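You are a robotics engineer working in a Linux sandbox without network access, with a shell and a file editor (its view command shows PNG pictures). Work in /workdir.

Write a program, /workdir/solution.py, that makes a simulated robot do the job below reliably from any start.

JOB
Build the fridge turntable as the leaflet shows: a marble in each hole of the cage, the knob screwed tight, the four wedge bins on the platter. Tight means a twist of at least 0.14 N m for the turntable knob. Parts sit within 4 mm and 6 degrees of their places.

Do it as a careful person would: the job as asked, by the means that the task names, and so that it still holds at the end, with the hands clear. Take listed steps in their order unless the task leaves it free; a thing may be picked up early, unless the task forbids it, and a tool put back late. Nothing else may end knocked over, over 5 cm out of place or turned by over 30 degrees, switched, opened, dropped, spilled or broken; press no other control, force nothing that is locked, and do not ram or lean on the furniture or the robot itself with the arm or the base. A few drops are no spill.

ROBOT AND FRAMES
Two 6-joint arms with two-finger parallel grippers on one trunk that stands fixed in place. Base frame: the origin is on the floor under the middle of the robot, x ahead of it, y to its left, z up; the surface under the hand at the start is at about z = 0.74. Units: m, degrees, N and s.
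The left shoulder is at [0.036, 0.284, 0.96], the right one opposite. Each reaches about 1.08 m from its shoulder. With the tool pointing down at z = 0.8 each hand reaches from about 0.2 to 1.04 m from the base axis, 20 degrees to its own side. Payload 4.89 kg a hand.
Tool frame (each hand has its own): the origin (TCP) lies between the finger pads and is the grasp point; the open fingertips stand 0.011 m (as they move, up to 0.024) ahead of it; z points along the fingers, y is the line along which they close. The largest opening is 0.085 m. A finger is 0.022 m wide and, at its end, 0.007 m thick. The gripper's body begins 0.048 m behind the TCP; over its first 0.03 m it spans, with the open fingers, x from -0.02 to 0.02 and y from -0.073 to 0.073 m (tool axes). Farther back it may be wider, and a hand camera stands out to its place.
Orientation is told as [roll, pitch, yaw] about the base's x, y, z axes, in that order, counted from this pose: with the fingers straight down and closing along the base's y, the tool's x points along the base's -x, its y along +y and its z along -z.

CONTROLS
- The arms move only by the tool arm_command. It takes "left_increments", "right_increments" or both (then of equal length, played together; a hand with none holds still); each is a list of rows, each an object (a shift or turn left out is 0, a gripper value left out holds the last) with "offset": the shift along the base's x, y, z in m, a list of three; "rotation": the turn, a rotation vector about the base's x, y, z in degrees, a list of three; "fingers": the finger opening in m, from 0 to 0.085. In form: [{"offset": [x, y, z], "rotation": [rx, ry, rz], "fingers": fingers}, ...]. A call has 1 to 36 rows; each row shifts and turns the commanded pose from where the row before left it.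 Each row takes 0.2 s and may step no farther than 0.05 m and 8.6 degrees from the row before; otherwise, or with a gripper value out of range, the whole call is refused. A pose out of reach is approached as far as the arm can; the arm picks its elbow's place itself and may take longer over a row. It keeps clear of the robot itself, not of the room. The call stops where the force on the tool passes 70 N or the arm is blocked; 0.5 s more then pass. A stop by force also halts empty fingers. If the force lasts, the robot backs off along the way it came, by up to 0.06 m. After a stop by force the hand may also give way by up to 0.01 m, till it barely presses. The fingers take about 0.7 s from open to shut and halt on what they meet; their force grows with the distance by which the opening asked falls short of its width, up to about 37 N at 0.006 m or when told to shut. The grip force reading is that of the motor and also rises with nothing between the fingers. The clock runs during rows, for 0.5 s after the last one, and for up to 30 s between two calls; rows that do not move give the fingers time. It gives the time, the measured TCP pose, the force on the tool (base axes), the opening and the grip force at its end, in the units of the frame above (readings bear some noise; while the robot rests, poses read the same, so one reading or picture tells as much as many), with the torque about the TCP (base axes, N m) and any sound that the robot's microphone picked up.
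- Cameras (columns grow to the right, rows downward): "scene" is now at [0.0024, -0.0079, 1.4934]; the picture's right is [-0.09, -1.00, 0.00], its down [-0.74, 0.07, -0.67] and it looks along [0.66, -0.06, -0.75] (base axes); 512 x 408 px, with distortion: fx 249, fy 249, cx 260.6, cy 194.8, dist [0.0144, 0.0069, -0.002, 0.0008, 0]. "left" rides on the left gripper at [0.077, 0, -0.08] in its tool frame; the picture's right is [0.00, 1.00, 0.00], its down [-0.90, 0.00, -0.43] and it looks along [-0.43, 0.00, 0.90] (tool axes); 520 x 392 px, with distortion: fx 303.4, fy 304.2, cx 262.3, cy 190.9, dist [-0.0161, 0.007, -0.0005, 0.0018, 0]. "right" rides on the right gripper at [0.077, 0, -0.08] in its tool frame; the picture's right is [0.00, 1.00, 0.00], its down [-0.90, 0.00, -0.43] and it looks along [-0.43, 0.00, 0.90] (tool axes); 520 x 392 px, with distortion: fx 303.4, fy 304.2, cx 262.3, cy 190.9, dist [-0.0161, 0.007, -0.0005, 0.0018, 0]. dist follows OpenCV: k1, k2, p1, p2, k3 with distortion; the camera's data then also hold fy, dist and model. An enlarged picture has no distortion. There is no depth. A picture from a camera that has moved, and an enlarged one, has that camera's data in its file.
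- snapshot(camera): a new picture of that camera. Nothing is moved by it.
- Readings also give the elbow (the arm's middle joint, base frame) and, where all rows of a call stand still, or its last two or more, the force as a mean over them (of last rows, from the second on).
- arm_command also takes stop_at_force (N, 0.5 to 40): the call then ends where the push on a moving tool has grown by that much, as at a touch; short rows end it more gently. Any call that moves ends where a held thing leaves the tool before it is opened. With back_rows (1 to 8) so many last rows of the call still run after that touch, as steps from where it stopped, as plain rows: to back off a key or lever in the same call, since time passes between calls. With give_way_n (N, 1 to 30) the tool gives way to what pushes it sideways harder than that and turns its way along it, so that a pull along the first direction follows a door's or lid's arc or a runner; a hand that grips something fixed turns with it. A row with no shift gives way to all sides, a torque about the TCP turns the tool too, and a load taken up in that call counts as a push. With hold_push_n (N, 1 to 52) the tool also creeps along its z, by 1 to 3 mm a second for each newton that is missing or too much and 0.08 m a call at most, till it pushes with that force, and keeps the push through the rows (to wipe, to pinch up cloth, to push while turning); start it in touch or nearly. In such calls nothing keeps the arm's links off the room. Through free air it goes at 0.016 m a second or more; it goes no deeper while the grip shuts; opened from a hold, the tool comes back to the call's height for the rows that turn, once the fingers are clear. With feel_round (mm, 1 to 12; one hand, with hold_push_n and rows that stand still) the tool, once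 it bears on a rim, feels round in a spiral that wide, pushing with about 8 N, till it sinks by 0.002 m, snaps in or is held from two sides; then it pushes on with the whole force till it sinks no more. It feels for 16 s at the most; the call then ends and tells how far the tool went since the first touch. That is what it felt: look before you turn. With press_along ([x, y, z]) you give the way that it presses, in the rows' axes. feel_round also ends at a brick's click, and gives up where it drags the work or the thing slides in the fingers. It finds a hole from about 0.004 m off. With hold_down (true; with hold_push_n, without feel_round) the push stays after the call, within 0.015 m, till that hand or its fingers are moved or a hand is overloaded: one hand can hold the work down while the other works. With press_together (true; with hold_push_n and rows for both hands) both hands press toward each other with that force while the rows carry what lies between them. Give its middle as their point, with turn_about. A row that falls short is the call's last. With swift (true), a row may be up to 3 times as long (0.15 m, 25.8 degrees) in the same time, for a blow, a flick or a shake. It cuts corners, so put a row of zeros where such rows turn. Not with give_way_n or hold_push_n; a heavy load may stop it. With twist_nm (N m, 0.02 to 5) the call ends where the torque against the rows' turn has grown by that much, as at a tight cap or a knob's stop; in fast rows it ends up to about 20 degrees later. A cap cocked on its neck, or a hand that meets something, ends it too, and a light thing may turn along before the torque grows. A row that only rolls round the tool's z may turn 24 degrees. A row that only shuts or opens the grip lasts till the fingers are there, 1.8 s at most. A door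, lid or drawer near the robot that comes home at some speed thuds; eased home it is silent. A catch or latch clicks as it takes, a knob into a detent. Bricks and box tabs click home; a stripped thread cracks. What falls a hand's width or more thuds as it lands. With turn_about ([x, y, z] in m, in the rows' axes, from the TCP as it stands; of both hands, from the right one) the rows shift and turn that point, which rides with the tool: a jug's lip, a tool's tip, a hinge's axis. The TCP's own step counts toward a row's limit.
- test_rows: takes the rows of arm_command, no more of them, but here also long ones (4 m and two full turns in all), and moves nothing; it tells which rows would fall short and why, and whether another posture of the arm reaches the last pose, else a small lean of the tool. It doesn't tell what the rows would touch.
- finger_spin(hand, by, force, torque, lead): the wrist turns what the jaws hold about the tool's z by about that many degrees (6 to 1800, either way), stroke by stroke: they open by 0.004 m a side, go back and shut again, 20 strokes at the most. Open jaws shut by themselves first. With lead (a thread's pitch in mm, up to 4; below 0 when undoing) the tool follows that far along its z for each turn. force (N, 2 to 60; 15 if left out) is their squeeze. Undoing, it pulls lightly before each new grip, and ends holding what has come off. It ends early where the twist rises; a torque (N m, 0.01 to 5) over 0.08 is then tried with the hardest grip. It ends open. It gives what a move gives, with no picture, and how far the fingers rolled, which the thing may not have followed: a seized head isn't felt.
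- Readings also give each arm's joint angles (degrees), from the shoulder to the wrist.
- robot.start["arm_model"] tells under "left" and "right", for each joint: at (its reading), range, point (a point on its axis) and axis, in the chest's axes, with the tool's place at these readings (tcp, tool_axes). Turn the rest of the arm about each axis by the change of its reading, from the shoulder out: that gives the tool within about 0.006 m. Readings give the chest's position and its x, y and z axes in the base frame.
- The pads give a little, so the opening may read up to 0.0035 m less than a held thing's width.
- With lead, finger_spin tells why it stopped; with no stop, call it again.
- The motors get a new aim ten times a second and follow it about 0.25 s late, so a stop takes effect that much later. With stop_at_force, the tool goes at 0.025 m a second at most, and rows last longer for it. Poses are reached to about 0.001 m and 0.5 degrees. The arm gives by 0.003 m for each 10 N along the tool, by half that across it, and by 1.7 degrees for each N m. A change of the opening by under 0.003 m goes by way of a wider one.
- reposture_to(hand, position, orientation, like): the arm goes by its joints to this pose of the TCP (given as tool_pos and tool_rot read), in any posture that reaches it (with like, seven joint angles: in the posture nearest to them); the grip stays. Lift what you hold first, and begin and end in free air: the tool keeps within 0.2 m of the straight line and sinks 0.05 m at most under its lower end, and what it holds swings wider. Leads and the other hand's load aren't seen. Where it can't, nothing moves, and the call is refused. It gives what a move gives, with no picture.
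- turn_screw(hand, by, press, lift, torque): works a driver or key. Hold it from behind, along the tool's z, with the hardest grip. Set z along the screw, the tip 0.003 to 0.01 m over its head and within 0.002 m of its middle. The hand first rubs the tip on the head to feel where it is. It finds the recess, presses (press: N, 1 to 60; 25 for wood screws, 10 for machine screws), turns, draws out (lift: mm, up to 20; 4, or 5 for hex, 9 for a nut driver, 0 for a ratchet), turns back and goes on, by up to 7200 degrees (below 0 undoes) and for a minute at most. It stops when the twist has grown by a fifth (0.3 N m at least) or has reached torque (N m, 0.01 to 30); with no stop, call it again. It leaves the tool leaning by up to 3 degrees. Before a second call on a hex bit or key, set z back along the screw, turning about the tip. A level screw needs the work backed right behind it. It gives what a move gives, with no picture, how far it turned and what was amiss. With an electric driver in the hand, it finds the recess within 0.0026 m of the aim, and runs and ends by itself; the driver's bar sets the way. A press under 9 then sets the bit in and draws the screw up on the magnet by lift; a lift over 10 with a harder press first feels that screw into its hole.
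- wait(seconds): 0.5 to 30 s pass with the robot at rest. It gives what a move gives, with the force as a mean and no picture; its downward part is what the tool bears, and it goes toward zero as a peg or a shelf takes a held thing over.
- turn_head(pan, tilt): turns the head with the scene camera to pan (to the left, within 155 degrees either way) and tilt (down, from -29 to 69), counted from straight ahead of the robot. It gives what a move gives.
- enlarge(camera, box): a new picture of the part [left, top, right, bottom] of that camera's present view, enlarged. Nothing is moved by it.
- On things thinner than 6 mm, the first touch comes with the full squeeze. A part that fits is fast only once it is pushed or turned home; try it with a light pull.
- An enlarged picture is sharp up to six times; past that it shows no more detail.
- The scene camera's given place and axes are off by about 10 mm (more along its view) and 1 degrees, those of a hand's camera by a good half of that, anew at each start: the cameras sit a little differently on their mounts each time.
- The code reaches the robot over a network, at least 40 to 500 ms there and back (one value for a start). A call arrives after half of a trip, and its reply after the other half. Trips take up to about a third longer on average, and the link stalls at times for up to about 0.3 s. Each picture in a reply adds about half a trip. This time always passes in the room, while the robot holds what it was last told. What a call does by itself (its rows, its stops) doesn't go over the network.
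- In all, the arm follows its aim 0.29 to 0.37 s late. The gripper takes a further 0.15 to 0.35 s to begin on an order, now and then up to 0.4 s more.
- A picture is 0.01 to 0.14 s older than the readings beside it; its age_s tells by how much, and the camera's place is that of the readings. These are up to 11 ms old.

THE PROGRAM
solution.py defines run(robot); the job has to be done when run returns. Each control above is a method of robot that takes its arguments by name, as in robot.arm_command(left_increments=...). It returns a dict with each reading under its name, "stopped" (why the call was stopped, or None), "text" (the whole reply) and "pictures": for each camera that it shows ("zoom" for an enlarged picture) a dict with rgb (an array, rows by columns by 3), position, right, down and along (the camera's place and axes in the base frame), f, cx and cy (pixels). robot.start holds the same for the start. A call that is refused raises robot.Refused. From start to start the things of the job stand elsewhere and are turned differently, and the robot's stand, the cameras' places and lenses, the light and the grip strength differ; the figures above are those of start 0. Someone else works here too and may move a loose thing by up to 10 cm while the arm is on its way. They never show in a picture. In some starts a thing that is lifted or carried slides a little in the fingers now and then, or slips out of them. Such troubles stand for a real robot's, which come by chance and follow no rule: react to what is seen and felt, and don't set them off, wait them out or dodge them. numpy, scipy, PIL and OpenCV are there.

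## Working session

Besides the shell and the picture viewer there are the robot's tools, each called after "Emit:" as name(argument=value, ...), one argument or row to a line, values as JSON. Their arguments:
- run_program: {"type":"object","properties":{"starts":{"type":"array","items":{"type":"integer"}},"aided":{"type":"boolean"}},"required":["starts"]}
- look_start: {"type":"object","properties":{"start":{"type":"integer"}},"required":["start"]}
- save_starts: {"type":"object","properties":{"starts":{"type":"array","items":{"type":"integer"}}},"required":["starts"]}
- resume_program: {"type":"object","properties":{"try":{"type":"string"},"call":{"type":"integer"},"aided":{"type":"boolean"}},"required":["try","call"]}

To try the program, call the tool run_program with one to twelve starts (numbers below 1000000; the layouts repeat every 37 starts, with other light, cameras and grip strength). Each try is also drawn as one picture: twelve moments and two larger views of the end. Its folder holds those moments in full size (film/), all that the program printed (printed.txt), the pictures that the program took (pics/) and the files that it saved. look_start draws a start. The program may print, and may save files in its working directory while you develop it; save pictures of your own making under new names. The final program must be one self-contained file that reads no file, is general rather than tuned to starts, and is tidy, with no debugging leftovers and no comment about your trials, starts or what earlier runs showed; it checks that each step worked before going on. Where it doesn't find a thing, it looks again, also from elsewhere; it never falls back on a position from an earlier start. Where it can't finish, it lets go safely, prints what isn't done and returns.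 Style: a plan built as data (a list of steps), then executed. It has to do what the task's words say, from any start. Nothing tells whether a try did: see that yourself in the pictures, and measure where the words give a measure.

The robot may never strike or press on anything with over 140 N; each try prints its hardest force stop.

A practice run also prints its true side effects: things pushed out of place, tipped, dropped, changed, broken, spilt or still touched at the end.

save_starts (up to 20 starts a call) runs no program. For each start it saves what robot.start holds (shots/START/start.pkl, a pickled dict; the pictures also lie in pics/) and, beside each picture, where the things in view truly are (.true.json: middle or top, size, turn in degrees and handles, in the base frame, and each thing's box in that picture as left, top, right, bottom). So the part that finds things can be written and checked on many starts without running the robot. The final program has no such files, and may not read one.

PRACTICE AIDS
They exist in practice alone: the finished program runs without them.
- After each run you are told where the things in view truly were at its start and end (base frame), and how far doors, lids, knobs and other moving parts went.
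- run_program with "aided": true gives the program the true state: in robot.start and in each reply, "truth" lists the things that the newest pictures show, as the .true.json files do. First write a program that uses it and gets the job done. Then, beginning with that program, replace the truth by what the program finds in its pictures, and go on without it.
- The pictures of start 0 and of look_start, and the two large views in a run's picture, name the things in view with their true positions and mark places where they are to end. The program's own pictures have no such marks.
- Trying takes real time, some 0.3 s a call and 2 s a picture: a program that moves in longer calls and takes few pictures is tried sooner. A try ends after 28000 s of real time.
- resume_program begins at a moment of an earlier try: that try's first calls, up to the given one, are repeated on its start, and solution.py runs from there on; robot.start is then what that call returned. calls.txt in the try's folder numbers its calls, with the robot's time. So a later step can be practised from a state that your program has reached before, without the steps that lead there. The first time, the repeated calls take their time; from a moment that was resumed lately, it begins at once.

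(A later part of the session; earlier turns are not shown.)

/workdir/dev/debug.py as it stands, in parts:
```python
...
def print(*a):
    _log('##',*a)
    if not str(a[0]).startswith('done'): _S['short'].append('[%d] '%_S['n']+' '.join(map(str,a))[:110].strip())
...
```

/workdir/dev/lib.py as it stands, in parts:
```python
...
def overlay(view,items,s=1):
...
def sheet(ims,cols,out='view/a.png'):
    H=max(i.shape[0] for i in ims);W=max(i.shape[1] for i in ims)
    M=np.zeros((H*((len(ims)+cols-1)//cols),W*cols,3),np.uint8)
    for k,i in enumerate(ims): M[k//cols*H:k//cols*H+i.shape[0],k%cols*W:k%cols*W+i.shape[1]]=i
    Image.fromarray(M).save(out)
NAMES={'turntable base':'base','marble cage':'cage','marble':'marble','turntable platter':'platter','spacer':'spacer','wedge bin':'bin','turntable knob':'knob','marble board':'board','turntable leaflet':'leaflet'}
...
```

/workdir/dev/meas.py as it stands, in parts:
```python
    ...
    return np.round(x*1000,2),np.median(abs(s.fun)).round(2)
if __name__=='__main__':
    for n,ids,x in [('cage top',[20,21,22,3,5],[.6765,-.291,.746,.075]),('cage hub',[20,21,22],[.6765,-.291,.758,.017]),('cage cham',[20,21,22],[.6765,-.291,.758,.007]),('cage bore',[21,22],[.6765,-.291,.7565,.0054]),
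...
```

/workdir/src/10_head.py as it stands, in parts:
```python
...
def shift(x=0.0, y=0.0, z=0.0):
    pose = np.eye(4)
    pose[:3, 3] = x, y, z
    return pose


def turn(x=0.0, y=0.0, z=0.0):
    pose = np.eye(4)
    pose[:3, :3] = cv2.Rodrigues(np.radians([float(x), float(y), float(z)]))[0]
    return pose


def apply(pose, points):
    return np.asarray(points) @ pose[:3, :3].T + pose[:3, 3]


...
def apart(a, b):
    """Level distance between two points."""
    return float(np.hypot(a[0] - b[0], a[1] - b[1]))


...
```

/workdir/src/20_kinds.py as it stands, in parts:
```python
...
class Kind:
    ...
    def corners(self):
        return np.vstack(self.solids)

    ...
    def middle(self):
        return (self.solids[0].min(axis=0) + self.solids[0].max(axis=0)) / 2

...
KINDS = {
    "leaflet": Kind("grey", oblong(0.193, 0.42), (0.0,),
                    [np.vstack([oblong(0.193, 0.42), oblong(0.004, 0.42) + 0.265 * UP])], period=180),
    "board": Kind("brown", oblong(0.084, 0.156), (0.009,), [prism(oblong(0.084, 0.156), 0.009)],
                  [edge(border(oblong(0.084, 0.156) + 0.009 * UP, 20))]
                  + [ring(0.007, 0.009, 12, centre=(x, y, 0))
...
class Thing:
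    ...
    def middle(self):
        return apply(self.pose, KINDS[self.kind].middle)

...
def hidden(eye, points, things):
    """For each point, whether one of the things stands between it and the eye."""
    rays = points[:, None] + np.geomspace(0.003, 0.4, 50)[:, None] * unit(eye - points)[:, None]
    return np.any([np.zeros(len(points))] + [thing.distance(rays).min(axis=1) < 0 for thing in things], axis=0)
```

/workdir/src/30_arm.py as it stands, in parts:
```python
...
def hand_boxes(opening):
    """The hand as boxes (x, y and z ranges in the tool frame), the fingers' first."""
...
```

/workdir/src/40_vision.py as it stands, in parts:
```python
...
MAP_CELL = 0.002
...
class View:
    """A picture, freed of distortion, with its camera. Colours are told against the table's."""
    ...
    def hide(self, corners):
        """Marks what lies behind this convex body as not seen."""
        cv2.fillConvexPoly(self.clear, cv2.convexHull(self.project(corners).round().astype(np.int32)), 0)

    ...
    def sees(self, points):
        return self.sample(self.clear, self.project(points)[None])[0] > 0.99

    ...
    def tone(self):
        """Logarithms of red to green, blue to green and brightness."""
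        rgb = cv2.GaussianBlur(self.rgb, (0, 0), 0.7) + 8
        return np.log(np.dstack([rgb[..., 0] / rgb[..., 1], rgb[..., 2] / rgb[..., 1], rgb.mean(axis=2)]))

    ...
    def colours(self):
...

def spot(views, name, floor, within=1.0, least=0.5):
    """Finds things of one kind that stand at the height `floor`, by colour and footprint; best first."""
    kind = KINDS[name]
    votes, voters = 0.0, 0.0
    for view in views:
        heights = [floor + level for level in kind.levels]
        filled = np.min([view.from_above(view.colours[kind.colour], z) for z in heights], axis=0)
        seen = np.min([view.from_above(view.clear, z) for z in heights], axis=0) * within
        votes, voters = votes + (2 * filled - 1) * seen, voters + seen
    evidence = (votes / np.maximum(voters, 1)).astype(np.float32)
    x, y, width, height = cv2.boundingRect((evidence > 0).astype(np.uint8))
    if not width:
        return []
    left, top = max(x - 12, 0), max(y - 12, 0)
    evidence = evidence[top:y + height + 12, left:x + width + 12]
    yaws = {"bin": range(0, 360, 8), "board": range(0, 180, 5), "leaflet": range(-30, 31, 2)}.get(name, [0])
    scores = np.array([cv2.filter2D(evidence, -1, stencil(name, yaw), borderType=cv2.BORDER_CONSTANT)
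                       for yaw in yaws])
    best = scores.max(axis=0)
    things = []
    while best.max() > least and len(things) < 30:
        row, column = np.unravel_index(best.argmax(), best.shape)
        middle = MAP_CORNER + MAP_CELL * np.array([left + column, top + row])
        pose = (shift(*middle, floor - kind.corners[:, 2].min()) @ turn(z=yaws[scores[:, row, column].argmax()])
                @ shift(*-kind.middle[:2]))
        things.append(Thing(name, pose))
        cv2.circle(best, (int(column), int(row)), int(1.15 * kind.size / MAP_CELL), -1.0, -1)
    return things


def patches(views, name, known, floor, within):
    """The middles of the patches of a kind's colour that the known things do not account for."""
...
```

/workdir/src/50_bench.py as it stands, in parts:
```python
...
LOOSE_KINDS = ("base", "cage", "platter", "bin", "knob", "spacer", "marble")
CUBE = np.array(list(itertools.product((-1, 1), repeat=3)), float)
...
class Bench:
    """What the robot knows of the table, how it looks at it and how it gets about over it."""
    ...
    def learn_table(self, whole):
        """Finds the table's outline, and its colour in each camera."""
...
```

```bash
cd /workdir && cat src/90_plan.py dev/debug.py dev/inject.py dev/lg.sh; cat dev/lib.py
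```

```text
# ---------------------------------------------------------------------------------- the plan

@dataclass
class Step:
    title: str
    do: callable
    is_done: callable
    arguments: tuple = ()
    part: str = None            # what it carries
    rests_on: "Step" = None     # an earlier step that a failed attempt may undo


MARBLE_STEPS = [Step(f"marble {n} in the cage", Builder.set_marble, Builder.has_marbles, (n,), "marble")
                for n in range(1, 9)]
KNOB_STEP = Step("knob on the thread", Builder.start_knob, Builder.knob_is_on, (), "knob")
PLAN = [
    Step("parts found", Builder.get_bearings, Builder.has_bearings),
    Step("cage on the post", Builder.slide_on_post, Builder.is_seated, ("cage",), "cage"),
    Step("both hand cameras calibrated", Builder.ready_both, Builder.are_ready),
    *MARBLE_STEPS,
    Step("room for the platter", Builder.make_room, Builder.has_room),
    Step("platter on the marbles", Builder.slide_on_post, Builder.is_seated, ("platter",), "platter", MARBLE_STEPS[-1]),
    Step("spacer on the post", Builder.slide_on_post, Builder.is_seated, ("spacer",), "spacer"),
    KNOB_STEP,
    Step("knob screwed tight", Builder.tighten_knob, Builder.knob_is_tight, rests_on=KNOB_STEP),
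    *(Step(f"bin {n} on the platter", Builder.set_bin, Builder.has_bins, (n,), "bin") for n in range(1, 5)),
]
ATTEMPTS = 5


def attempt(builder, action, *arguments):
    """Runs an action and gives its result, or None after a setback."""
    try:
        return action(builder, *arguments)
    except (Setback, builder.robot.Refused) as setback:
        print(f"  setback: {setback}")
        return None


def holds(builder, step):
    return attempt(builder, step.is_done, *step.arguments)


def carry_out(builder, step):
    for builder.setbacks in range(ATTEMPTS):
        attempt(builder, step.do, *step.arguments)
        attempt(builder, Builder.empty_hands)
        if holds(builder, step) or attempt(builder, Builder.find_turntable) and holds(builder, step):
            return True
        if step.part:
            attempt(builder, Builder.rescue, step.part)
        attempt(builder, Builder.survey)
        if step.rests_on and not holds(builder, step.rests_on) and not carry_out(builder, step.rests_on):
            break
    return False


def run(robot):
    builder = Builder(robot)
    for index, step in enumerate(PLAN):
        if not carry_out(builder, step):
            print("Not done:", "; ".join(rest.title for rest in PLAN[index:]))
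            break
        print("done:", step.title)
    for arm in builder.arms:
        attempt(builder, Builder.withdraw, arm)


# ===== development wrapper
import pickle as _pk, builtins as _bi, traceback as _tb, time as _time
np.set_printoptions(precision=1,suppress=True,linewidth=200)
_NAMES={'turntable base':'base','marble cage':'cage','marble':'marble','turntable platter':'platter','spacer':'spacer','wedge bin':'bin','turntable knob':'knob','marble board':'board','turntable leaflet':'leaflet'}
_S=dict(n=0,pics=0,clock=0,truth=None,fits=[],lines=[],short=[],states={},builder=None)
def _log(*a):
    _S['lines'].append('[%d %.0fs] '%(_S['n'],_S['clock'])+' '.join(map(str,a)))
def print(*a):
    _log('##',*a)
    if not str(a[0]).startswith('done'): _S['short'].append('[%d] '%_S['n']+' '.join(map(str,a))[:110].strip())
class _Robot:
    def __init__(s,r): s.r=r; s.start=r.start; s.Refused=r.Refused
    def __getattr__(s,k):
        def f(**kw):
            r=getattr(s.r,k)(**kw); _S['n']+=1; _S['clock']=r.get('clock',_S['clock'])
            if r.get('pictures'):
                _S['pics']+=1; _S['truth']=r.get('truth')
                for p in r['pictures'].values(): p['ord']=_S['pics']; p['truth']=r.get('truth')
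            else:
                extra=[l[:130] for l in r['text'].split('\n') if not l.startswith(('left_','right_','chest','head','clock','left joints','right joints','waited'))]
                h=kw.get('hand') or ('left' if 'left_increments' in kw else 'right')
                opts={a:b for a,b in kw.items() if 'incr' not in a}
                if k!='wait' and (extra or opts) or any('sound' in l or 'heard' in l for l in extra): _log('   ',k,h,opts,r[h+'_tool_pos'],r[h+'_tool_rot'],'F',r[h+'_force'],'Tz',r[h+'_ft_torque'][2],'w',r[h+'_width'],extra)
                _S.setdefault('all',[]).append('[%d] %s %s %s w%s J%s %s'%(_S['n'],k,r[h+'_tool_pos'],r[h+'_tool_rot'],r[h+'_width'],r[h+'_joint angles'],[l for l in r['text'].split('\n') if not l.startswith(('left','right','chest','head','clock'))]))
            return r
        return f
_vi=View.__init__
def _vinit(s,p,*a,**k): _vi(s,p,*a,**k); s.ord=p.get('ord'); s.truth=p.get('truth')
View.__init__=_vinit
_fit=fit
def fit(view,thing,spans,frame=None,rows=None):
    name,guess=thing.kind,thing.pose
    p,s=_fit(view,thing,spans,frame,rows)
    c=KINDS[name].corners; mid=(c.min(0)+c.max(0))/2; m=apply(p,mid); e=''
    T=[t for t in view.truth or [] if _NAMES.get(t['name'])==name]
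    if T:
        t=min(T,key=lambda t:np.linalg.norm(t['centre']-m)); e='ERR %s truetilt %s'%((m-t['centre'])*1000,t['tilt'])+(' yawerr %.1f'%wrap(bearing(p[:3,0])-t['yaw'],KINDS[name].period) if KINDS[name].period else '')
    who=[f.name for f in _tb.extract_stack()[-3:-1]]
    _log('  fit#%d'%len(_S['fits']),'/'.join(who),name,'q %.2f'%s,'at',m*1000,'moved',(m-apply(guess,mid))*1000,'tilt %.1f yaw %.1f col %.2f'%(tilt_of(p),bearing(p[:3,0]),view.colour_share(Thing(name,p))),e)
    _S['fits'].append(dict(ord=view.ord,cam=view.pose.copy(),tone=view.table_tone,clear=np.packbits(view.clear),name=name,guess=guess,spans=spans,frame=frame,rows=None if rows is None else rows.astype('f4'),pose=p,q=s,truth=view.truth,who=who))
    return p,s
_fs=fit_silhouette
def fit_silhouette(views,name,known,point):
    p,s=_fs(views,name,known,point); c=apply(p,KINDS[name].corners); m=(c.min(0)+c.max(0))/2; e=''
    T=[t for v in views for t in v.truth or [] if _NAMES.get(t['name'])==name]
    if T:
        t=min(T,key=lambda t:np.linalg.norm(t['centre']-m)); e='ERR %s truetilt %s yaw %s'%((m-t['centre'])*1000,t['tilt'],t['yaw'])
    _log('  SIL#%d'%len(_S['fits']),name,'q %.2f'%s,'at',m*1000,'tilt %.1f yaw %.1f'%(tilt_of(p),bearing(p[:3,0])),e)
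    for v in views: _S['fits'].append(dict(ord=v.ord,cam=v.pose.copy(),tone=v.table_tone,clear=np.packbits(v.clear),name=name,guess=p,spans=None,frame=None,rows=None,pose=p,q=s,truth=v.truth,who=['sil','sil'],known=[(t.kind,t.pose,t.fitted) for t in known],point=point))
    return p,s
_pa=patches
def patches(views,name,*a):
    r=_pa(views,name,*a); _log('  patches',name,'pic',views[0].ord,[(p[:2]*1000).round().tolist() for p in r]); return r
_sm=solve_mount
def solve_mount(v,p):
    r=_sm(v,p); _log('  mount',r[0][:3]*1000,r[0][3:].round(2).tolist(),r[1][:3,3]*1000,round(r[2],2),len(v)); return r
_ti=Bench.take_in
def _take_in(s,views):
    _ti(s,views); _log('  things pic',views[0].ord,' '.join('%s(%.0f,%.0f)'%(t.kind[:3],*t.middle[:2]*1000) for t in s.things if not t.fitted))
    _S['fits'].append(dict(ord=views[0].ord,cam=views[0].pose.copy(),tone=views[0].table_tone,clear=np.packbits(views[0].clear),name=None,things=[(t.kind,t.pose) for t in s.things],truth=views[0].truth))
Bench.take_in=_take_in
_tk=Builder.take
def _take(s,arm,thing,tool,opening):
    _log('  take',arm.name,thing.kind,thing.middle*1000,'lean %.0f'%(180-tilt_of(tool)),'posture %.3f %.0f %.2f'%arm.posture(tool),'open',opening,'gap %.1f'%(1000*clearance(apply(tool,hand_points(opening)),s.without(thing))))
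    _tk(s,arm,thing,tool,opening); _log('  taken w',arm.opening)
Builder.take=_take
_is=Builder.has_marbles
def _hm(s,c):
    r=_is(s,c); _log('  marbles',len(s.fitted('marble')),_S.get('cs',[])[-8:]); return r
for _st in PLAN:
    if _st.is_done is _is: _st.is_done=_hm
_cs=View.colour_share
def _csh(s,t):
    r=_cs(s,t); _S.setdefault('cs',[]).append(round(float(r),2)); return r
View.colour_share=_csh
_run=run
def run(robot):
    t0=_time.process_time()
    try: _run(_Robot(robot))
    except Exception: _log(_tb.format_exc()); _S['short'].append(_tb.format_exc()[-150:])
    open('moves.txt','w').write('\n'.join(_S.get('all',[]))+'\n'); open('log.txt','w').write('\n'.join(_S['lines'])+'\n'); _pk.dump(_S['fits'],open('fits.pkl','wb'))
    _bi.print(' | '.join(_S['short']),'| pics',_S['pics'],'cpu %.0f'%(_time.process_time()-t0))

# ===== fault injection (development only)
SEED=0
_rng=None
_DROP=dict(cage=0.5,marble=0.12,platter=0.5,spacer=0.8,knob=0.9,bin=0.6)
_flag={'drop':False,'step':None,'dropped':set()}
_co=carry_out
def carry_out(b,step):
    global _rng
    if _rng is None: _rng=np.random.default_rng(int(abs(sum(b.robot.start['left_tool_pos'])+sum(b.robot.start['left_force']))*1e4)+SEED)
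    _flag['step']=step.title; return _co(b,step)
_ca=Builder.carry
def _carry(s,arm,*a,**k):
    if _flag['step'] not in _flag['dropped']:
        _flag['dropped'].add(_flag['step']); _flag['drop']=_rng.random()<_DROP[arm.load.kind]; _flag['k']=int(_rng.integers(10,50))
    return _ca(s,arm,*a,**k)
Builder.carry=_carry
_cm=Arm.command
def _command(s,rows,**o):
    if _flag['drop'] and s.load and not o and _flag['k']>=len(rows) and len(rows)==36: _flag['k']-=36
    elif _flag['drop'] and s.load and not o:
        _flag['drop']=False; k=_flag['k'] if _flag['k']<len(rows) else int(_rng.integers(len(rows)//2,len(rows))); kind=s.load.kind
        rows=[dict(r) for r in (rows+[{}]*6)[:k+6]]; rows[k]['fingers']=KINDS[kind].width+0.01; rows[k+3]['fingers']=0.0
        at=s.pose[:3,3]+np.sum([r.get('offset',(0,0,0)) for r in rows[:k+1]],axis=0)
        if len(rows)>36: _cm(s,rows[:-36]); rows=rows[-36:]
        r=_cm(s,rows)
        s.robot.wait(seconds=4); T=s.robot.snapshot(camera='scene').get('truth') or []
        _log('## INJECT',kind,'row',k,'at',at*1000,'v',np.array(rows[k].get('offset',(0,0,0)))*5000,[(t['centre'],t['tilt']) for t in T if _NAMES.get(t['name'])==kind])
        return r
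    return _cm(s,rows,**o)
Arm.command=_command
#!/bin/sh
# lg.sh run from to
awk -v a=$2 -v b=$3 '{n=substr($1,2)+0; if(n>=a&&n<=b) print}' /workdir/runs/$1/log.txt | sed "s/'stop_at_force'/saf/; s/\[\"stopped in row.*the force on the tool changed.*/TOUCH/; s/arm_command//; s/  */ /g; s/ [0-9]*s\]/]/; s/truetilt/tt/" | cut -c1-${4:-200}
import glob,pickle,time,sys
exec(''.join(open(f).read() for f in sorted(glob.glob('/workdir/src/*.py'))))
from PIL import Image
np.set_printoptions(precision=2,suppress=True,linewidth=170)
def overlay(view,items,s=1):
    im=cv2.resize(np.clip(view.rgb*(0.6+0.4*view.clear[...,None])+30*(1-view.clear[...,None]),0,255).astype(np.uint8),None,fx=s,fy=s,interpolation=cv2.INTER_CUBIC)
    for name,pose in items:
        pts=shown_edges(view,KINDS[name].edge_rows,pose)[0] if len(KINDS[name].edges) else KINDS[name].corners
        for q in view.project(apply(pose,pts)):
            q=((q+0.5)*s-0.5).round().astype(int)
            if 0<=q[0]<im.shape[1] and 0<=q[1]<im.shape[0]:
                if len(KINDS[name].edges): im[q[1],q[0]]=(255,0,255)
                else: cv2.circle(im,tuple(map(int,q)),2,(255,0,0),-1)
    return im
def sheet(ims,cols,out='view/a.png'):
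    H=max(i.shape[0] for i in ims);W=max(i.shape[1] for i in ims)
    M=np.zeros((H*((len(ims)+cols-1)//cols),W*cols,3),np.uint8)
    for k,i in enumerate(ims): M[k//cols*H:k//cols*H+i.shape[0],k%cols*W:k%cols*W+i.shape[1]]=i
    Image.fromarray(M).save(out)
NAMES={'turntable base':'base','marble cage':'cage','marble':'marble','turntable platter':'platter','spacer':'spacer','wedge bin':'bin','turntable knob':'knob','marble board':'board','turntable leaflet':'leaflet'}
import json,os
def load_fits(run):
    F=pickle.load(open(f'/workdir/runs/{run}/fits.pkl','rb'))
    files=sorted(f for f in glob.glob(f'/workdir/runs/{run}/pics/*.png'))
    files=[f for f in files if not os.path.basename(f).startswith('000_')]
    files.sort(key=lambda f:int(os.path.basename(f).split('_')[0]))
    for f in F: f['file']=files[f['ord']-1] if f['ord'] else None
    return F
def view_of(f):
    p=json.load(open(f['file'][:-4]+'.json')); p['rgb']=np.array(Image.open(f['file']).convert('RGB'))
    v=View(p,None,f['tone']); v.pose=f['cam']; v.clear=np.unpackbits(f['clear'])[:v.clear.size].reshape(v.clear.shape).copy(); v.truth=f.get('truth')
    return v
def true_err(f,pose):
    name=f['name']; c=KINDS[name].corners; m=apply(pose,(c.min(0)+c.max(0))/2)
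    T=[t for t in f.get('truth') or [] if NAMES.get(t['name'])==name]
    if not T: return None
    t=min(T,key=lambda t:np.linalg.norm(t['centre']-m)); return (m-t['centre'])*1000
def refit(f,v=None): return fit(v or view_of(f),Thing(f['name'],f['guess']),f['spans'],f['frame'],f.get('rows'))
```

```bash
cd /workdir && cat dev/tones.py; python3 - <<'E'
import json
t=json.load(open('shots/83/pics/000_left.true.json')); print(json.dumps(t)[:1200])
print(open('shots/83/pics/000_left.json').read()[:600])
E
python3 - <<'E'
import glob,numpy as np,os
from PIL import Image
rows=[]
for d in sorted(glob.glob('/workdir/shots/*'),key=lambda d:int(os.path.basename(d))):
    for c in ('scene','left','right'):
        im=np.array(Image.open(f'{d}/pics/000_{c}.png').convert('RGB'))
        reg=im[150:260,150:370] if c=='scene' else im[60:300]
        rows.append((int(os.path.basename(d)),c,np.median(reg.reshape(-1,3),0),(reg.max(2)>=254).mean()))
rows.sort(key=lambda r:-r[2].max())
for r in rows[:14]+rows[-8:]: print(r[0],r[1],r[2],round(r[3],2))
E
```

```text
import sys; exec(open('/workdir/dev/lib.py').read())
import collections
S=collections.defaultdict(list)
for run in sys.argv[1:]:
    for k,f in enumerate(load_fits(run)):
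        n=f['name']
        if n not in ('spacer','base','platter','knob','bin','cage') or f['q']<0.7 or f['who'][-1] not in('measure','sits','is_seated'): continue
        v=view_of(f); T=v.tone-v.table_tone
        P={'spacer':arc(0.0105,0.012),'base':arc(0.05,0.01),'platter':arc(0.07,0.004),'knob':arc(0.01,0.03),'bin':arc(0.07,0.003,20,25,65),'cage':arc(0.035,0.007)}[n]
        P=apply(f['pose'],P); P=P[v.sees(P)]
        if len(P)<5: continue
        t=np.median(v.sample(T,v.project(P)[None])[0],axis=0)
        S[n,'/'.join(f['who'])].append(np.r_[t,t[1]-t[0],v.colour_share(Thing(n,f['pose']))])
for k in sorted(S): a=np.array(S[k]); print(k,len(a),'min',a.min(0),'med',np.median(a,0),'max',a.max(0))
{"time_s": 0.0, "things": [{"name": "turntable base", "centre": [0.636, -0.016, 0.792], "size": [0.171, 0.171, 0.103], "yaw": -93.0, "tilt": 0, "foot_top_z": [0.74, 0.843], "box": [75, 117, 188, 222]}, {"name": "marble cage", "centre": [0.615, -0.268, 0.749], "size": [0.151, 0.151, 0.018], "yaw": -76.0, "tilt": 0, "foot_top_z": [0.74, 0.758], "box": [-5, 126, 23, 204]}, {"name": "marble", "centre": [0.757, 0.062, 0.75], "size": [0.02, 0.02, 0.02], "yaw": -145.0, "tilt": 0, "foot_top_z": [0.74, 0.76], "box": [185, 232, 196, 244]}, {"name": "marble", "centre": [0.921, 0.091, 0.75], "size": [0.02, 0.02, 0.02], "yaw": -92.0, "tilt": 0, "foot_top_z": [0.74, 0.76], "box": [209, 302, 219, 313]}, {"name": "marble", "centre": [0.811, -0.258, 0.75], "size": [0.02, 0.02, 0.02], "yaw": -152.0, "tilt": 0, "foot_top_z": [0.74, 0.76], "box": [11, 258, 25, 270]}, {"name": "marble", "centre": [0.827, -0.178, 0.75], "size": [0.02, 0.02, 0.02], "yaw": -180.0, "tilt": 0, "foot_top_z": [0.74, 0.76], "box": [59, 265, 71, 276]}, {"name": "marble", "centre": [0.801, -0.057, 0.759], "size": [0.02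, 0.02, 0.02], "yaw": -95.0, "tilt": 0, "foot_top_z": [0.749, 0.769]}, {"name": "marble", "centre": [0.71, -0.14
{"position": [0.452, 0.1864, 1.1957], "right": [-0.0003, 1.0, 0.001], "down": [0.9027, -0.0002, 0.4301], "along": [0.4301, 0.0011, -0.9027], "f": 303.4, "cx": 262.3, "cy": 190.9, "fy": 304.2, "dist": [-0.0161, 0.007, -0.0005, 0.0018, 0], "model": "radial", "age_s": 0.038}
261 left [250. 209. 150.] 0.42
83 right [230. 196. 153.] 0.25
85 scene [230. 184. 132.] 0.15
265 left [220. 184. 131.] 0.19
336 left [215. 179. 135.] 0.13
7 scene [213. 156. 110.] 0.05
112 scene [212. 178. 121.] 0.05
150 left [212. 182. 128.] 0.03
263 right [212. 176. 128.] 0.07
118 scene [211. 179. 137.] 0.03
187 left [210. 182. 133.] 0.01
187 right [209. 172. 118.] 0.05
118 right [208. 181. 140.] 0.01
261 right [208. 172. 120.] 0.0
74 scene [138. 115.  82.] 0.0
267 right [138. 125.  96.] 0.0
344 right [138. 117.  85.] 0.0
148 left [137. 114.  78.] 0.0
299 right [134. 112.  82.] 0.0
335 right [132. 115.  84.] 0.0
5 right [127. 108.  75.] 0.0
117 right [120. 102.  71.] 0.0
```

```bash
cd /workdir && python3 - <<'E'
exec(open('dev/lib.py').read())
ims=[np.array(Image.open(f'shots/{n}/pics/000_{c}.png').convert('RGB')) for n,c in [(261,'left'),(83,'right'),(85,'scene'),(265,'left'),(7,'scene'),(117,'right')]]
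sheet(ims,3)
E
```

```text
(no output)
```

View /workdir/view/a.png

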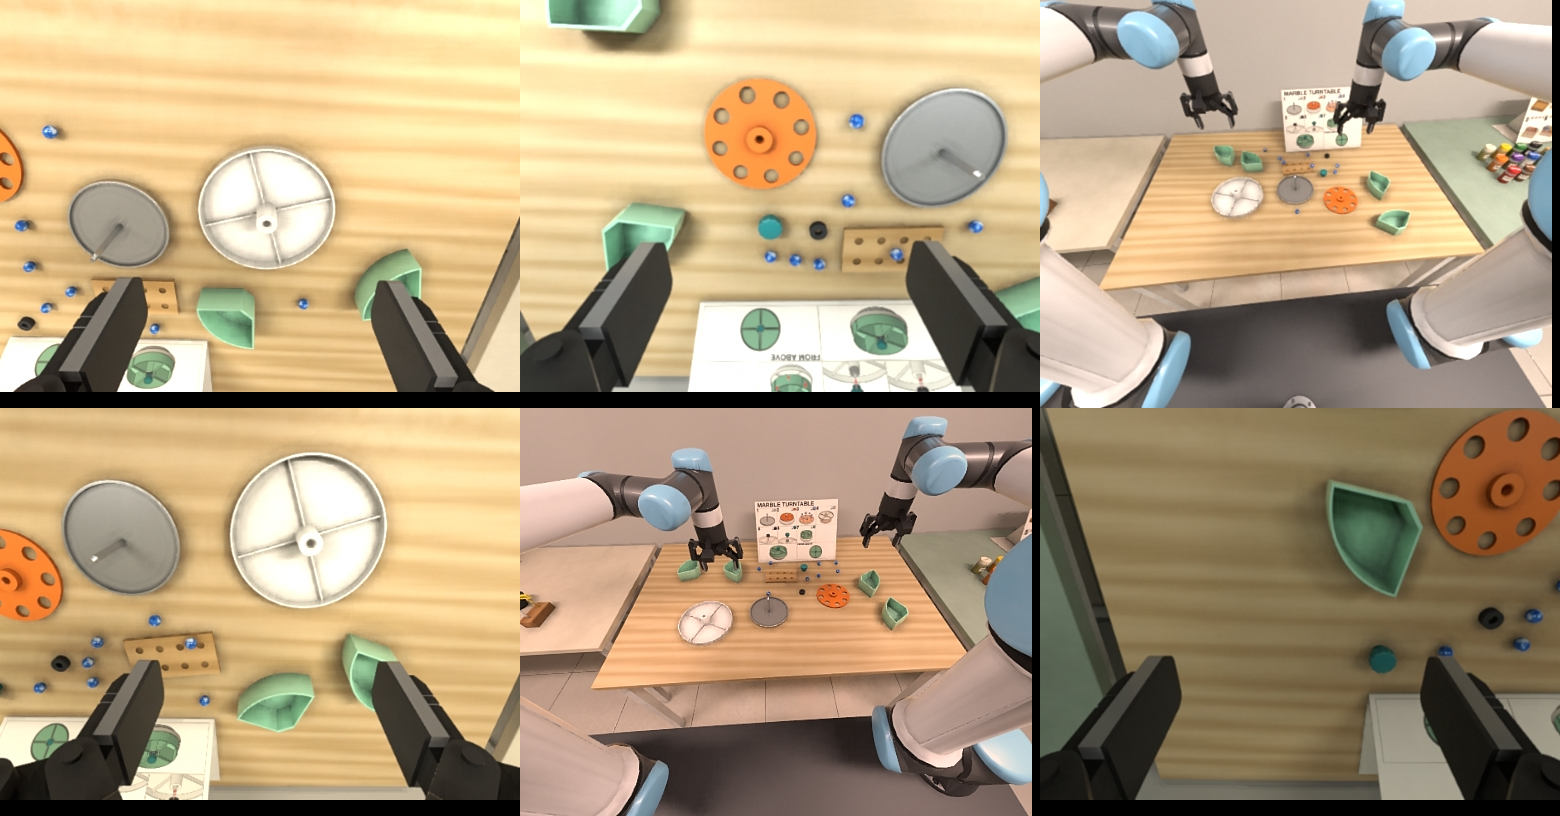

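```bash
cd /workdir && cat > dev/shotprep.py <<'E'
exec(open('/workdir/dev/lib.py').read())
def true_things(T):
    out=[]
    for t in T:
        n=NAMES.get(t['name'])
        if not n: continue
        c=KINDS[n].corners; mid=(c.min(0)+c.max(0))/2
        out.append((Thing(n,shift(*t['centre'])@turn(z=t['yaw']+YO.get(n,0))@shift(*-mid)),t.get('box')))
    return out
YO={}
def shot(n,c):
    p=json.load(open(f'/workdir/shots/{n}/pics/000_{c}.json')); p['rgb']=np.array(Image.open(f'/workdir/shots/{n}/pics/000_{c}.png').convert('RGB'))
    return p,json.load(open(f'/workdir/shots/{n}/pics/000_{c}.true.json'))['things']
E
python3 - <<'E'
exec(open('/workdir/dev/shotprep.py').read())
p,T=shot(265,'left')
for t in T:
    if t['name']!='marble': print(t)
v=View(p)
sheet([overlay(v,[(t.kind,t.pose) for t,b in true_things(T)],2)],1)
E
```

```text
{'name': 'turntable base', 'centre': [0.556, -0.002, 0.792], 'size': [0.171, 0.171, 0.103], 'yaw': -83.0, 'tilt': 0, 'foot_top_z': [0.74, 0.843], 'box': [61, 71, 182, 188]}
{'name': 'marble cage', 'centre': [0.616, -0.191, 0.749], 'size': [0.151, 0.151, 0.018], 'yaw': -91.0, 'tilt': 0, 'foot_top_z': [0.74, 0.758], 'box': [-5, 120, 64, 213]}
{'name': 'turntable platter', 'centre': [0.547, 0.267, 0.765], 'size': [0.221, 0.221, 0.05], 'yaw': -163.0, 'tilt': 0, 'foot_top_z': [0.74, 0.79], 'box': [230, 45, 387, 200]}
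{'name': 'spacer', 'centre': [0.78, -0.159, 0.746], 'size': [0.028, 0.027, 0.012], 'yaw': 77.0, 'tilt': 0, 'foot_top_z': [0.74, 0.752], 'box': [51, 247, 71, 264]}
{'name': 'wedge bin', 'centre': [0.48, -0.367, 0.767], 'size': [0.101, 0.101, 0.055], 'yaw': -59.0, 'tilt': 0, 'foot_top_z': [0.74, 0.795]}
{'name': 'wedge bin', 'centre': [0.666, -0.346, 0.767], 'size': [0.101, 0.101, 0.055], 'yaw': -103.0, 'tilt': 0, 'foot_top_z': [0.74, 0.795]}
{'name': 'wedge bin', 'centre': [0.833, 0.226, 0.767], 'size': [0.101, 0.101, 0.055], 'yaw': 157.0, 'tilt': 0, 'foot_top_z': [0.74, 0.795], 'box': [236, 265, 314, 325]}
{'name': 'wedge bin', 'centre': [0.779, 0.379, 0.767], 'size': [0.101, 0.101, 0.055], 'yaw': -112.0, 'tilt': 0, 'foot_top_z': [0.74, 0.795], 'box': [342, 225, 398, 305]}
{'name': 'turntable knob', 'centre': [0.837, -0.302, 0.755], 'size': [0.036, 0.036, 0.03], 'yaw': 12.0, 'tilt': 0, 'foot_top_z': [0.74, 0.77], 'box': [-5, 273, 3, 293]}
```

View /workdir/view/a.png

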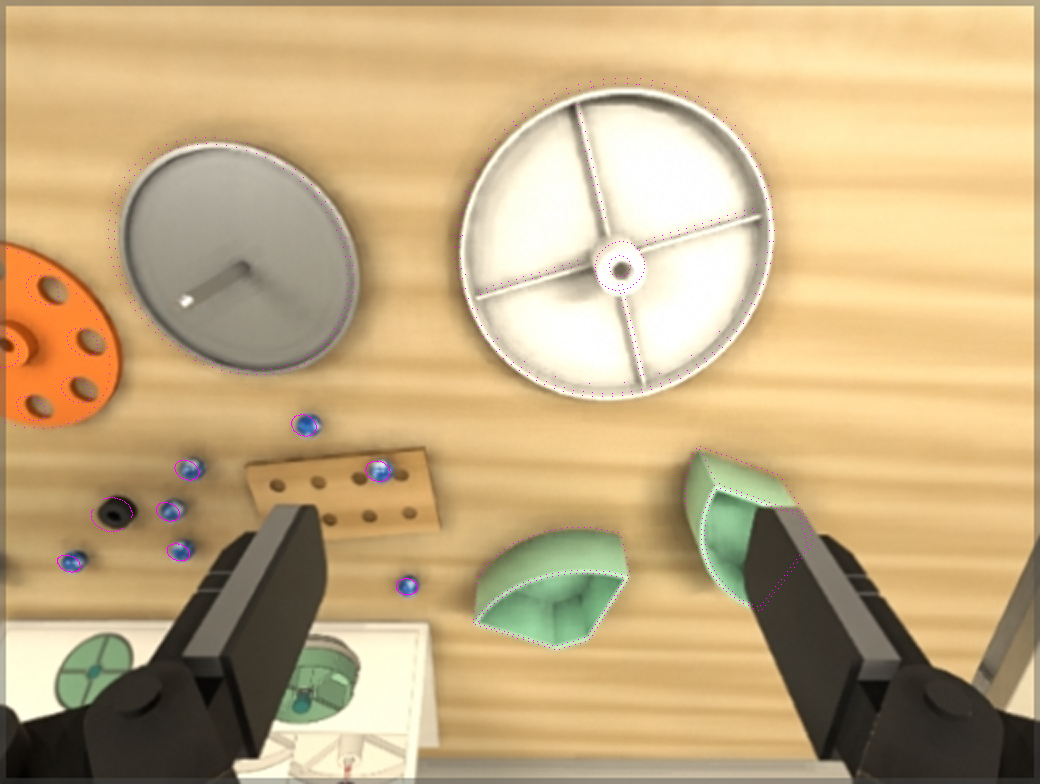

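```bash
cd /workdir && nproc && cat > dev/t13.py <<'E'
exec(open('/workdir/dev/shotprep.py').read())
import inspect as _i, re, collections, multiprocessing
src=open('/workdir/src/40_vision.py').read()
s=src[src.index('def spot('):src.index('def patches(')].replace("things.append(Thing(name, pose))","things.append(Thing(name, pose)); things[-1].score=float(best.max())")
exec(s)
class R: pass
def one(n):
    cv2.setNumThreads(1)
    r=R(); r.start=pickle.load(open(f'/workdir/shots/{n}/start.pkl','rb'))
    b=Bench(r); b.learn_table(View(r.start['pictures']['scene']))
    out=[('map',n,'scene',b.table_map.sum()*MAP_CELL**2,None)]
    for c in ('scene','left','right'):
        p,T=shot(n,c); TT=true_things(T)
        allT=[t for cc in ('scene','left','right') for t,_ in true_things(shot(n,cc)[1])]
        v=View(p,None,b.table_tones[c]); v.clear=v.clear*(1-cv2.dilate(ndimage.binary_opening(v.tone[...,2]-v.table_tone[2]<-0.8,iterations=7).astype(np.uint8),np.ones((9,9),np.uint8)))
        if c!='scene':
            arm=b.arms[c=='right']
            for box in hand_boxes(arm.opening)[:8]: v.hide(apply(arm.pose, np.array(list(itertools.product(*box))) + 0.008 * CUBE))
        else:
            for arm in b.arms:
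                for box in hand_boxes(arm.opening): v.hide(apply(arm.pose, np.array(list(itertools.product(*box))) + 0.02 * CUBE))
        for name in LOOSE_KINDS:
            if c=='scene' and KINDS[name].size<0.03: continue
            F=spot([v],name,0.74,b.table_map,0.15)
            for t,box in TT:
                if t.kind==name and box and v.sees(apply(t.pose,(KINDS[name].corners[:,None]+0.012*CUBE).reshape(-1,3))).all() and not hidden(v.eye,t.middle[None],[o for o,_ in TT if o is not t])[0] and (c=='scene' or np.linalg.norm(t.middle-v.eye)<0.55):
                    near=[f.score for f in F if apart(f.middle,t.middle)<(0.04 if c=='scene' else 0.025)]
                    out.append((name,n,c,max(near,default=0),t.middle))
            for f in F:
                if f.middle[0]<0.88 and not any(apart(f.middle,t.middle)<0.025+KINDS[name].size*1.3 for t in allT if t.kind==name): out.append(('false '+name,n,c,-f.score,f.middle))
    return out
if __name__=='__main__':
    ns=sorted(int(os.path.basename(d)) for d in glob.glob('/workdir/shots/*'))
    with multiprocessing.Pool(4) as P: A=sum(P.map(one,ns),[])
    D=collections.defaultdict(list)
    for a in A: D[a[0],a[2]=='scene'].append(a)
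    for k in sorted(D):
        L=sorted(D[k],key=lambda a:a[3]); print(k,len(L),'med %.2f'%L[len(L)//2][3],' '.join('%d%s:%.2f'%(a[1],a[2][0],a[3]) for a in L[:7]), 'max %.2f'%L[-1][3] if k[0]=='map' else '')
E
time python3 dev/t13.py
```

```text
2
('base', False) 29 med 0.91 11l:0.72 153r:0.72 115l:0.80 302l:0.80 266l:0.81 262l:0.82 265l:0.82 
('base', True) 112 med 0.72 148s:0.46 185s:0.48 259s:0.48 156s:0.51 119s:0.51 118s:0.52 187s:0.53 
('bin', False) 59 med 0.81 148r:0.60 264r:0.60 304r:0.61 223r:0.62 79r:0.63 334r:0.64 335r:0.67 
('bin', True) 197 med 0.63 77s:0.00 81s:0.00 114s:0.00 120s:0.00 148s:0.00 157s:0.00 159s:0.00 
('cage', False) 73 med 0.90 118r:0.61 192r:0.69 8r:0.72 263r:0.80 10r:0.81 0r:0.81 334r:0.81 
('cage', True) 110 med 0.84 148s:0.00 259s:0.51 118s:0.65 77s:0.65 296s:0.65 119s:0.66 114s:0.67 
('false base', False) 160 med -0.28 263l:-0.35 266l:-0.34 337l:-0.34 115l:-0.34 303l:-0.34 9l:-0.34 264l:-0.34 
('false base', True) 122 med -0.28 222s:-0.33 372s:-0.33 117s:-0.30 333s:-0.30 11s:-0.30 185s:-0.30 224s:-0.30 
('false bin', False) 55 med -0.20 261r:-0.27 270r:-0.27 335r:-0.27 116l:-0.27 85r:-0.27 263r:-0.27 264l:-0.27 
('false bin', True) 43 med -0.20 339s:-0.27 2s:-0.26 270s:-0.26 111s:-0.25 228s:-0.25 1s:-0.25 187s:-0.25 
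('false knob', False) 91 med -0.47 119r:-0.71 10r:-0.68 112r:-0.63 307r:-0.61 122r:-0.60 338r:-0.60 152r:-0.59 
('false marble', False) 475 med -0.19 340l:-0.26 300r:-0.26 304l:-0.26 304r:-0.26 74r:-0.25 193l:-0.25 148l:-0.25 
('false platter', False) 222 med -0.21 298l:-0.27 261l:-0.27 8l:-0.26 2r:-0.26 74l:-0.25 148l:-0.24 343l:-0.24 
('false platter', True) 112 med -0.21 6s:-0.24 85s:-0.24 154s:-0.24 339s:-0.23 122s:-0.23 80s:-0.23 159s:-0.23 
('false spacer', False) 612 med -0.18 117r:-0.48 3r:-0.46 373r:-0.39 333r:-0.38 186r:-0.35 222r:-0.34 112l:-0.32 
('knob', False) 10 med 0.57 0r:0.47 150r:0.49 344r:0.49 76r:0.56 265r:0.56 259r:0.57 268r:0.57 
('map', True) 112 med 1.14 259s:1.02 301s:1.03 148s:1.04 156s:1.04 119s:1.06 306s:1.06 11s:1.06 max 1.27
('marble', False) 327 med 0.63 8r:0.43 149r:0.43 222r:0.44 83r:0.45 188l:0.45 111r:0.45 153r:0.45 
('platter', False) 30 med 0.92 260l:0.52 228l:0.62 231l:0.65 122l:0.78 230l:0.79 81l:0.80 76l:0.81 
('platter', True) 103 med 0.87 81s:0.00 231s:0.00 262s:0.61 194s:0.62 259s:0.64 148s:0.68 185s:0.72 
real	1m19.492s
user	2m34.213s
sys	0m1.781s
```

```bash
cd /workdir && cat > dev/t14.py <<'E'
exec(open('/workdir/dev/shotprep.py').read())
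class R: pass
ims=[]
for a in sys.argv[2:]:
    n,c,col=a.split(':'); c={'l':'left','r':'right','s':'scene'}[c]
    r=R(); r.start=pickle.load(open(f'/workdir/shots/{n}/start.pkl','rb'))
    b=Bench(r); b.learn_table(View(r.start['pictures']['scene']))
    v=View(shot(n,c)[0],None,b.table_tones[c]); im=v.rgb.clip(0,255).astype(np.uint8)
    m=v.colours[col]; im[m]=(im[m]*0.4+np.array((153,0,153))).astype(np.uint8); ims.append(im); print(a,v.table_tone)
sheet(ims,int(sys.argv[1]))
E
python3 dev/t14.py 3 119:r:teal 260:l:grey 228:l:grey 148:s:grey 117:r:black 118:r:orange
```

```text
119:r:teal [ 0.14 -0.29  4.91]
260:l:grey [ 0.19 -0.33  5.  ]
228:l:grey [ 0.13 -0.28  4.98]
148:s:grey [ 0.17 -0.36  4.98]
117:r:black [ 0.14 -0.34  4.72]
118:r:orange [ 0.13 -0.25  5.23]
```

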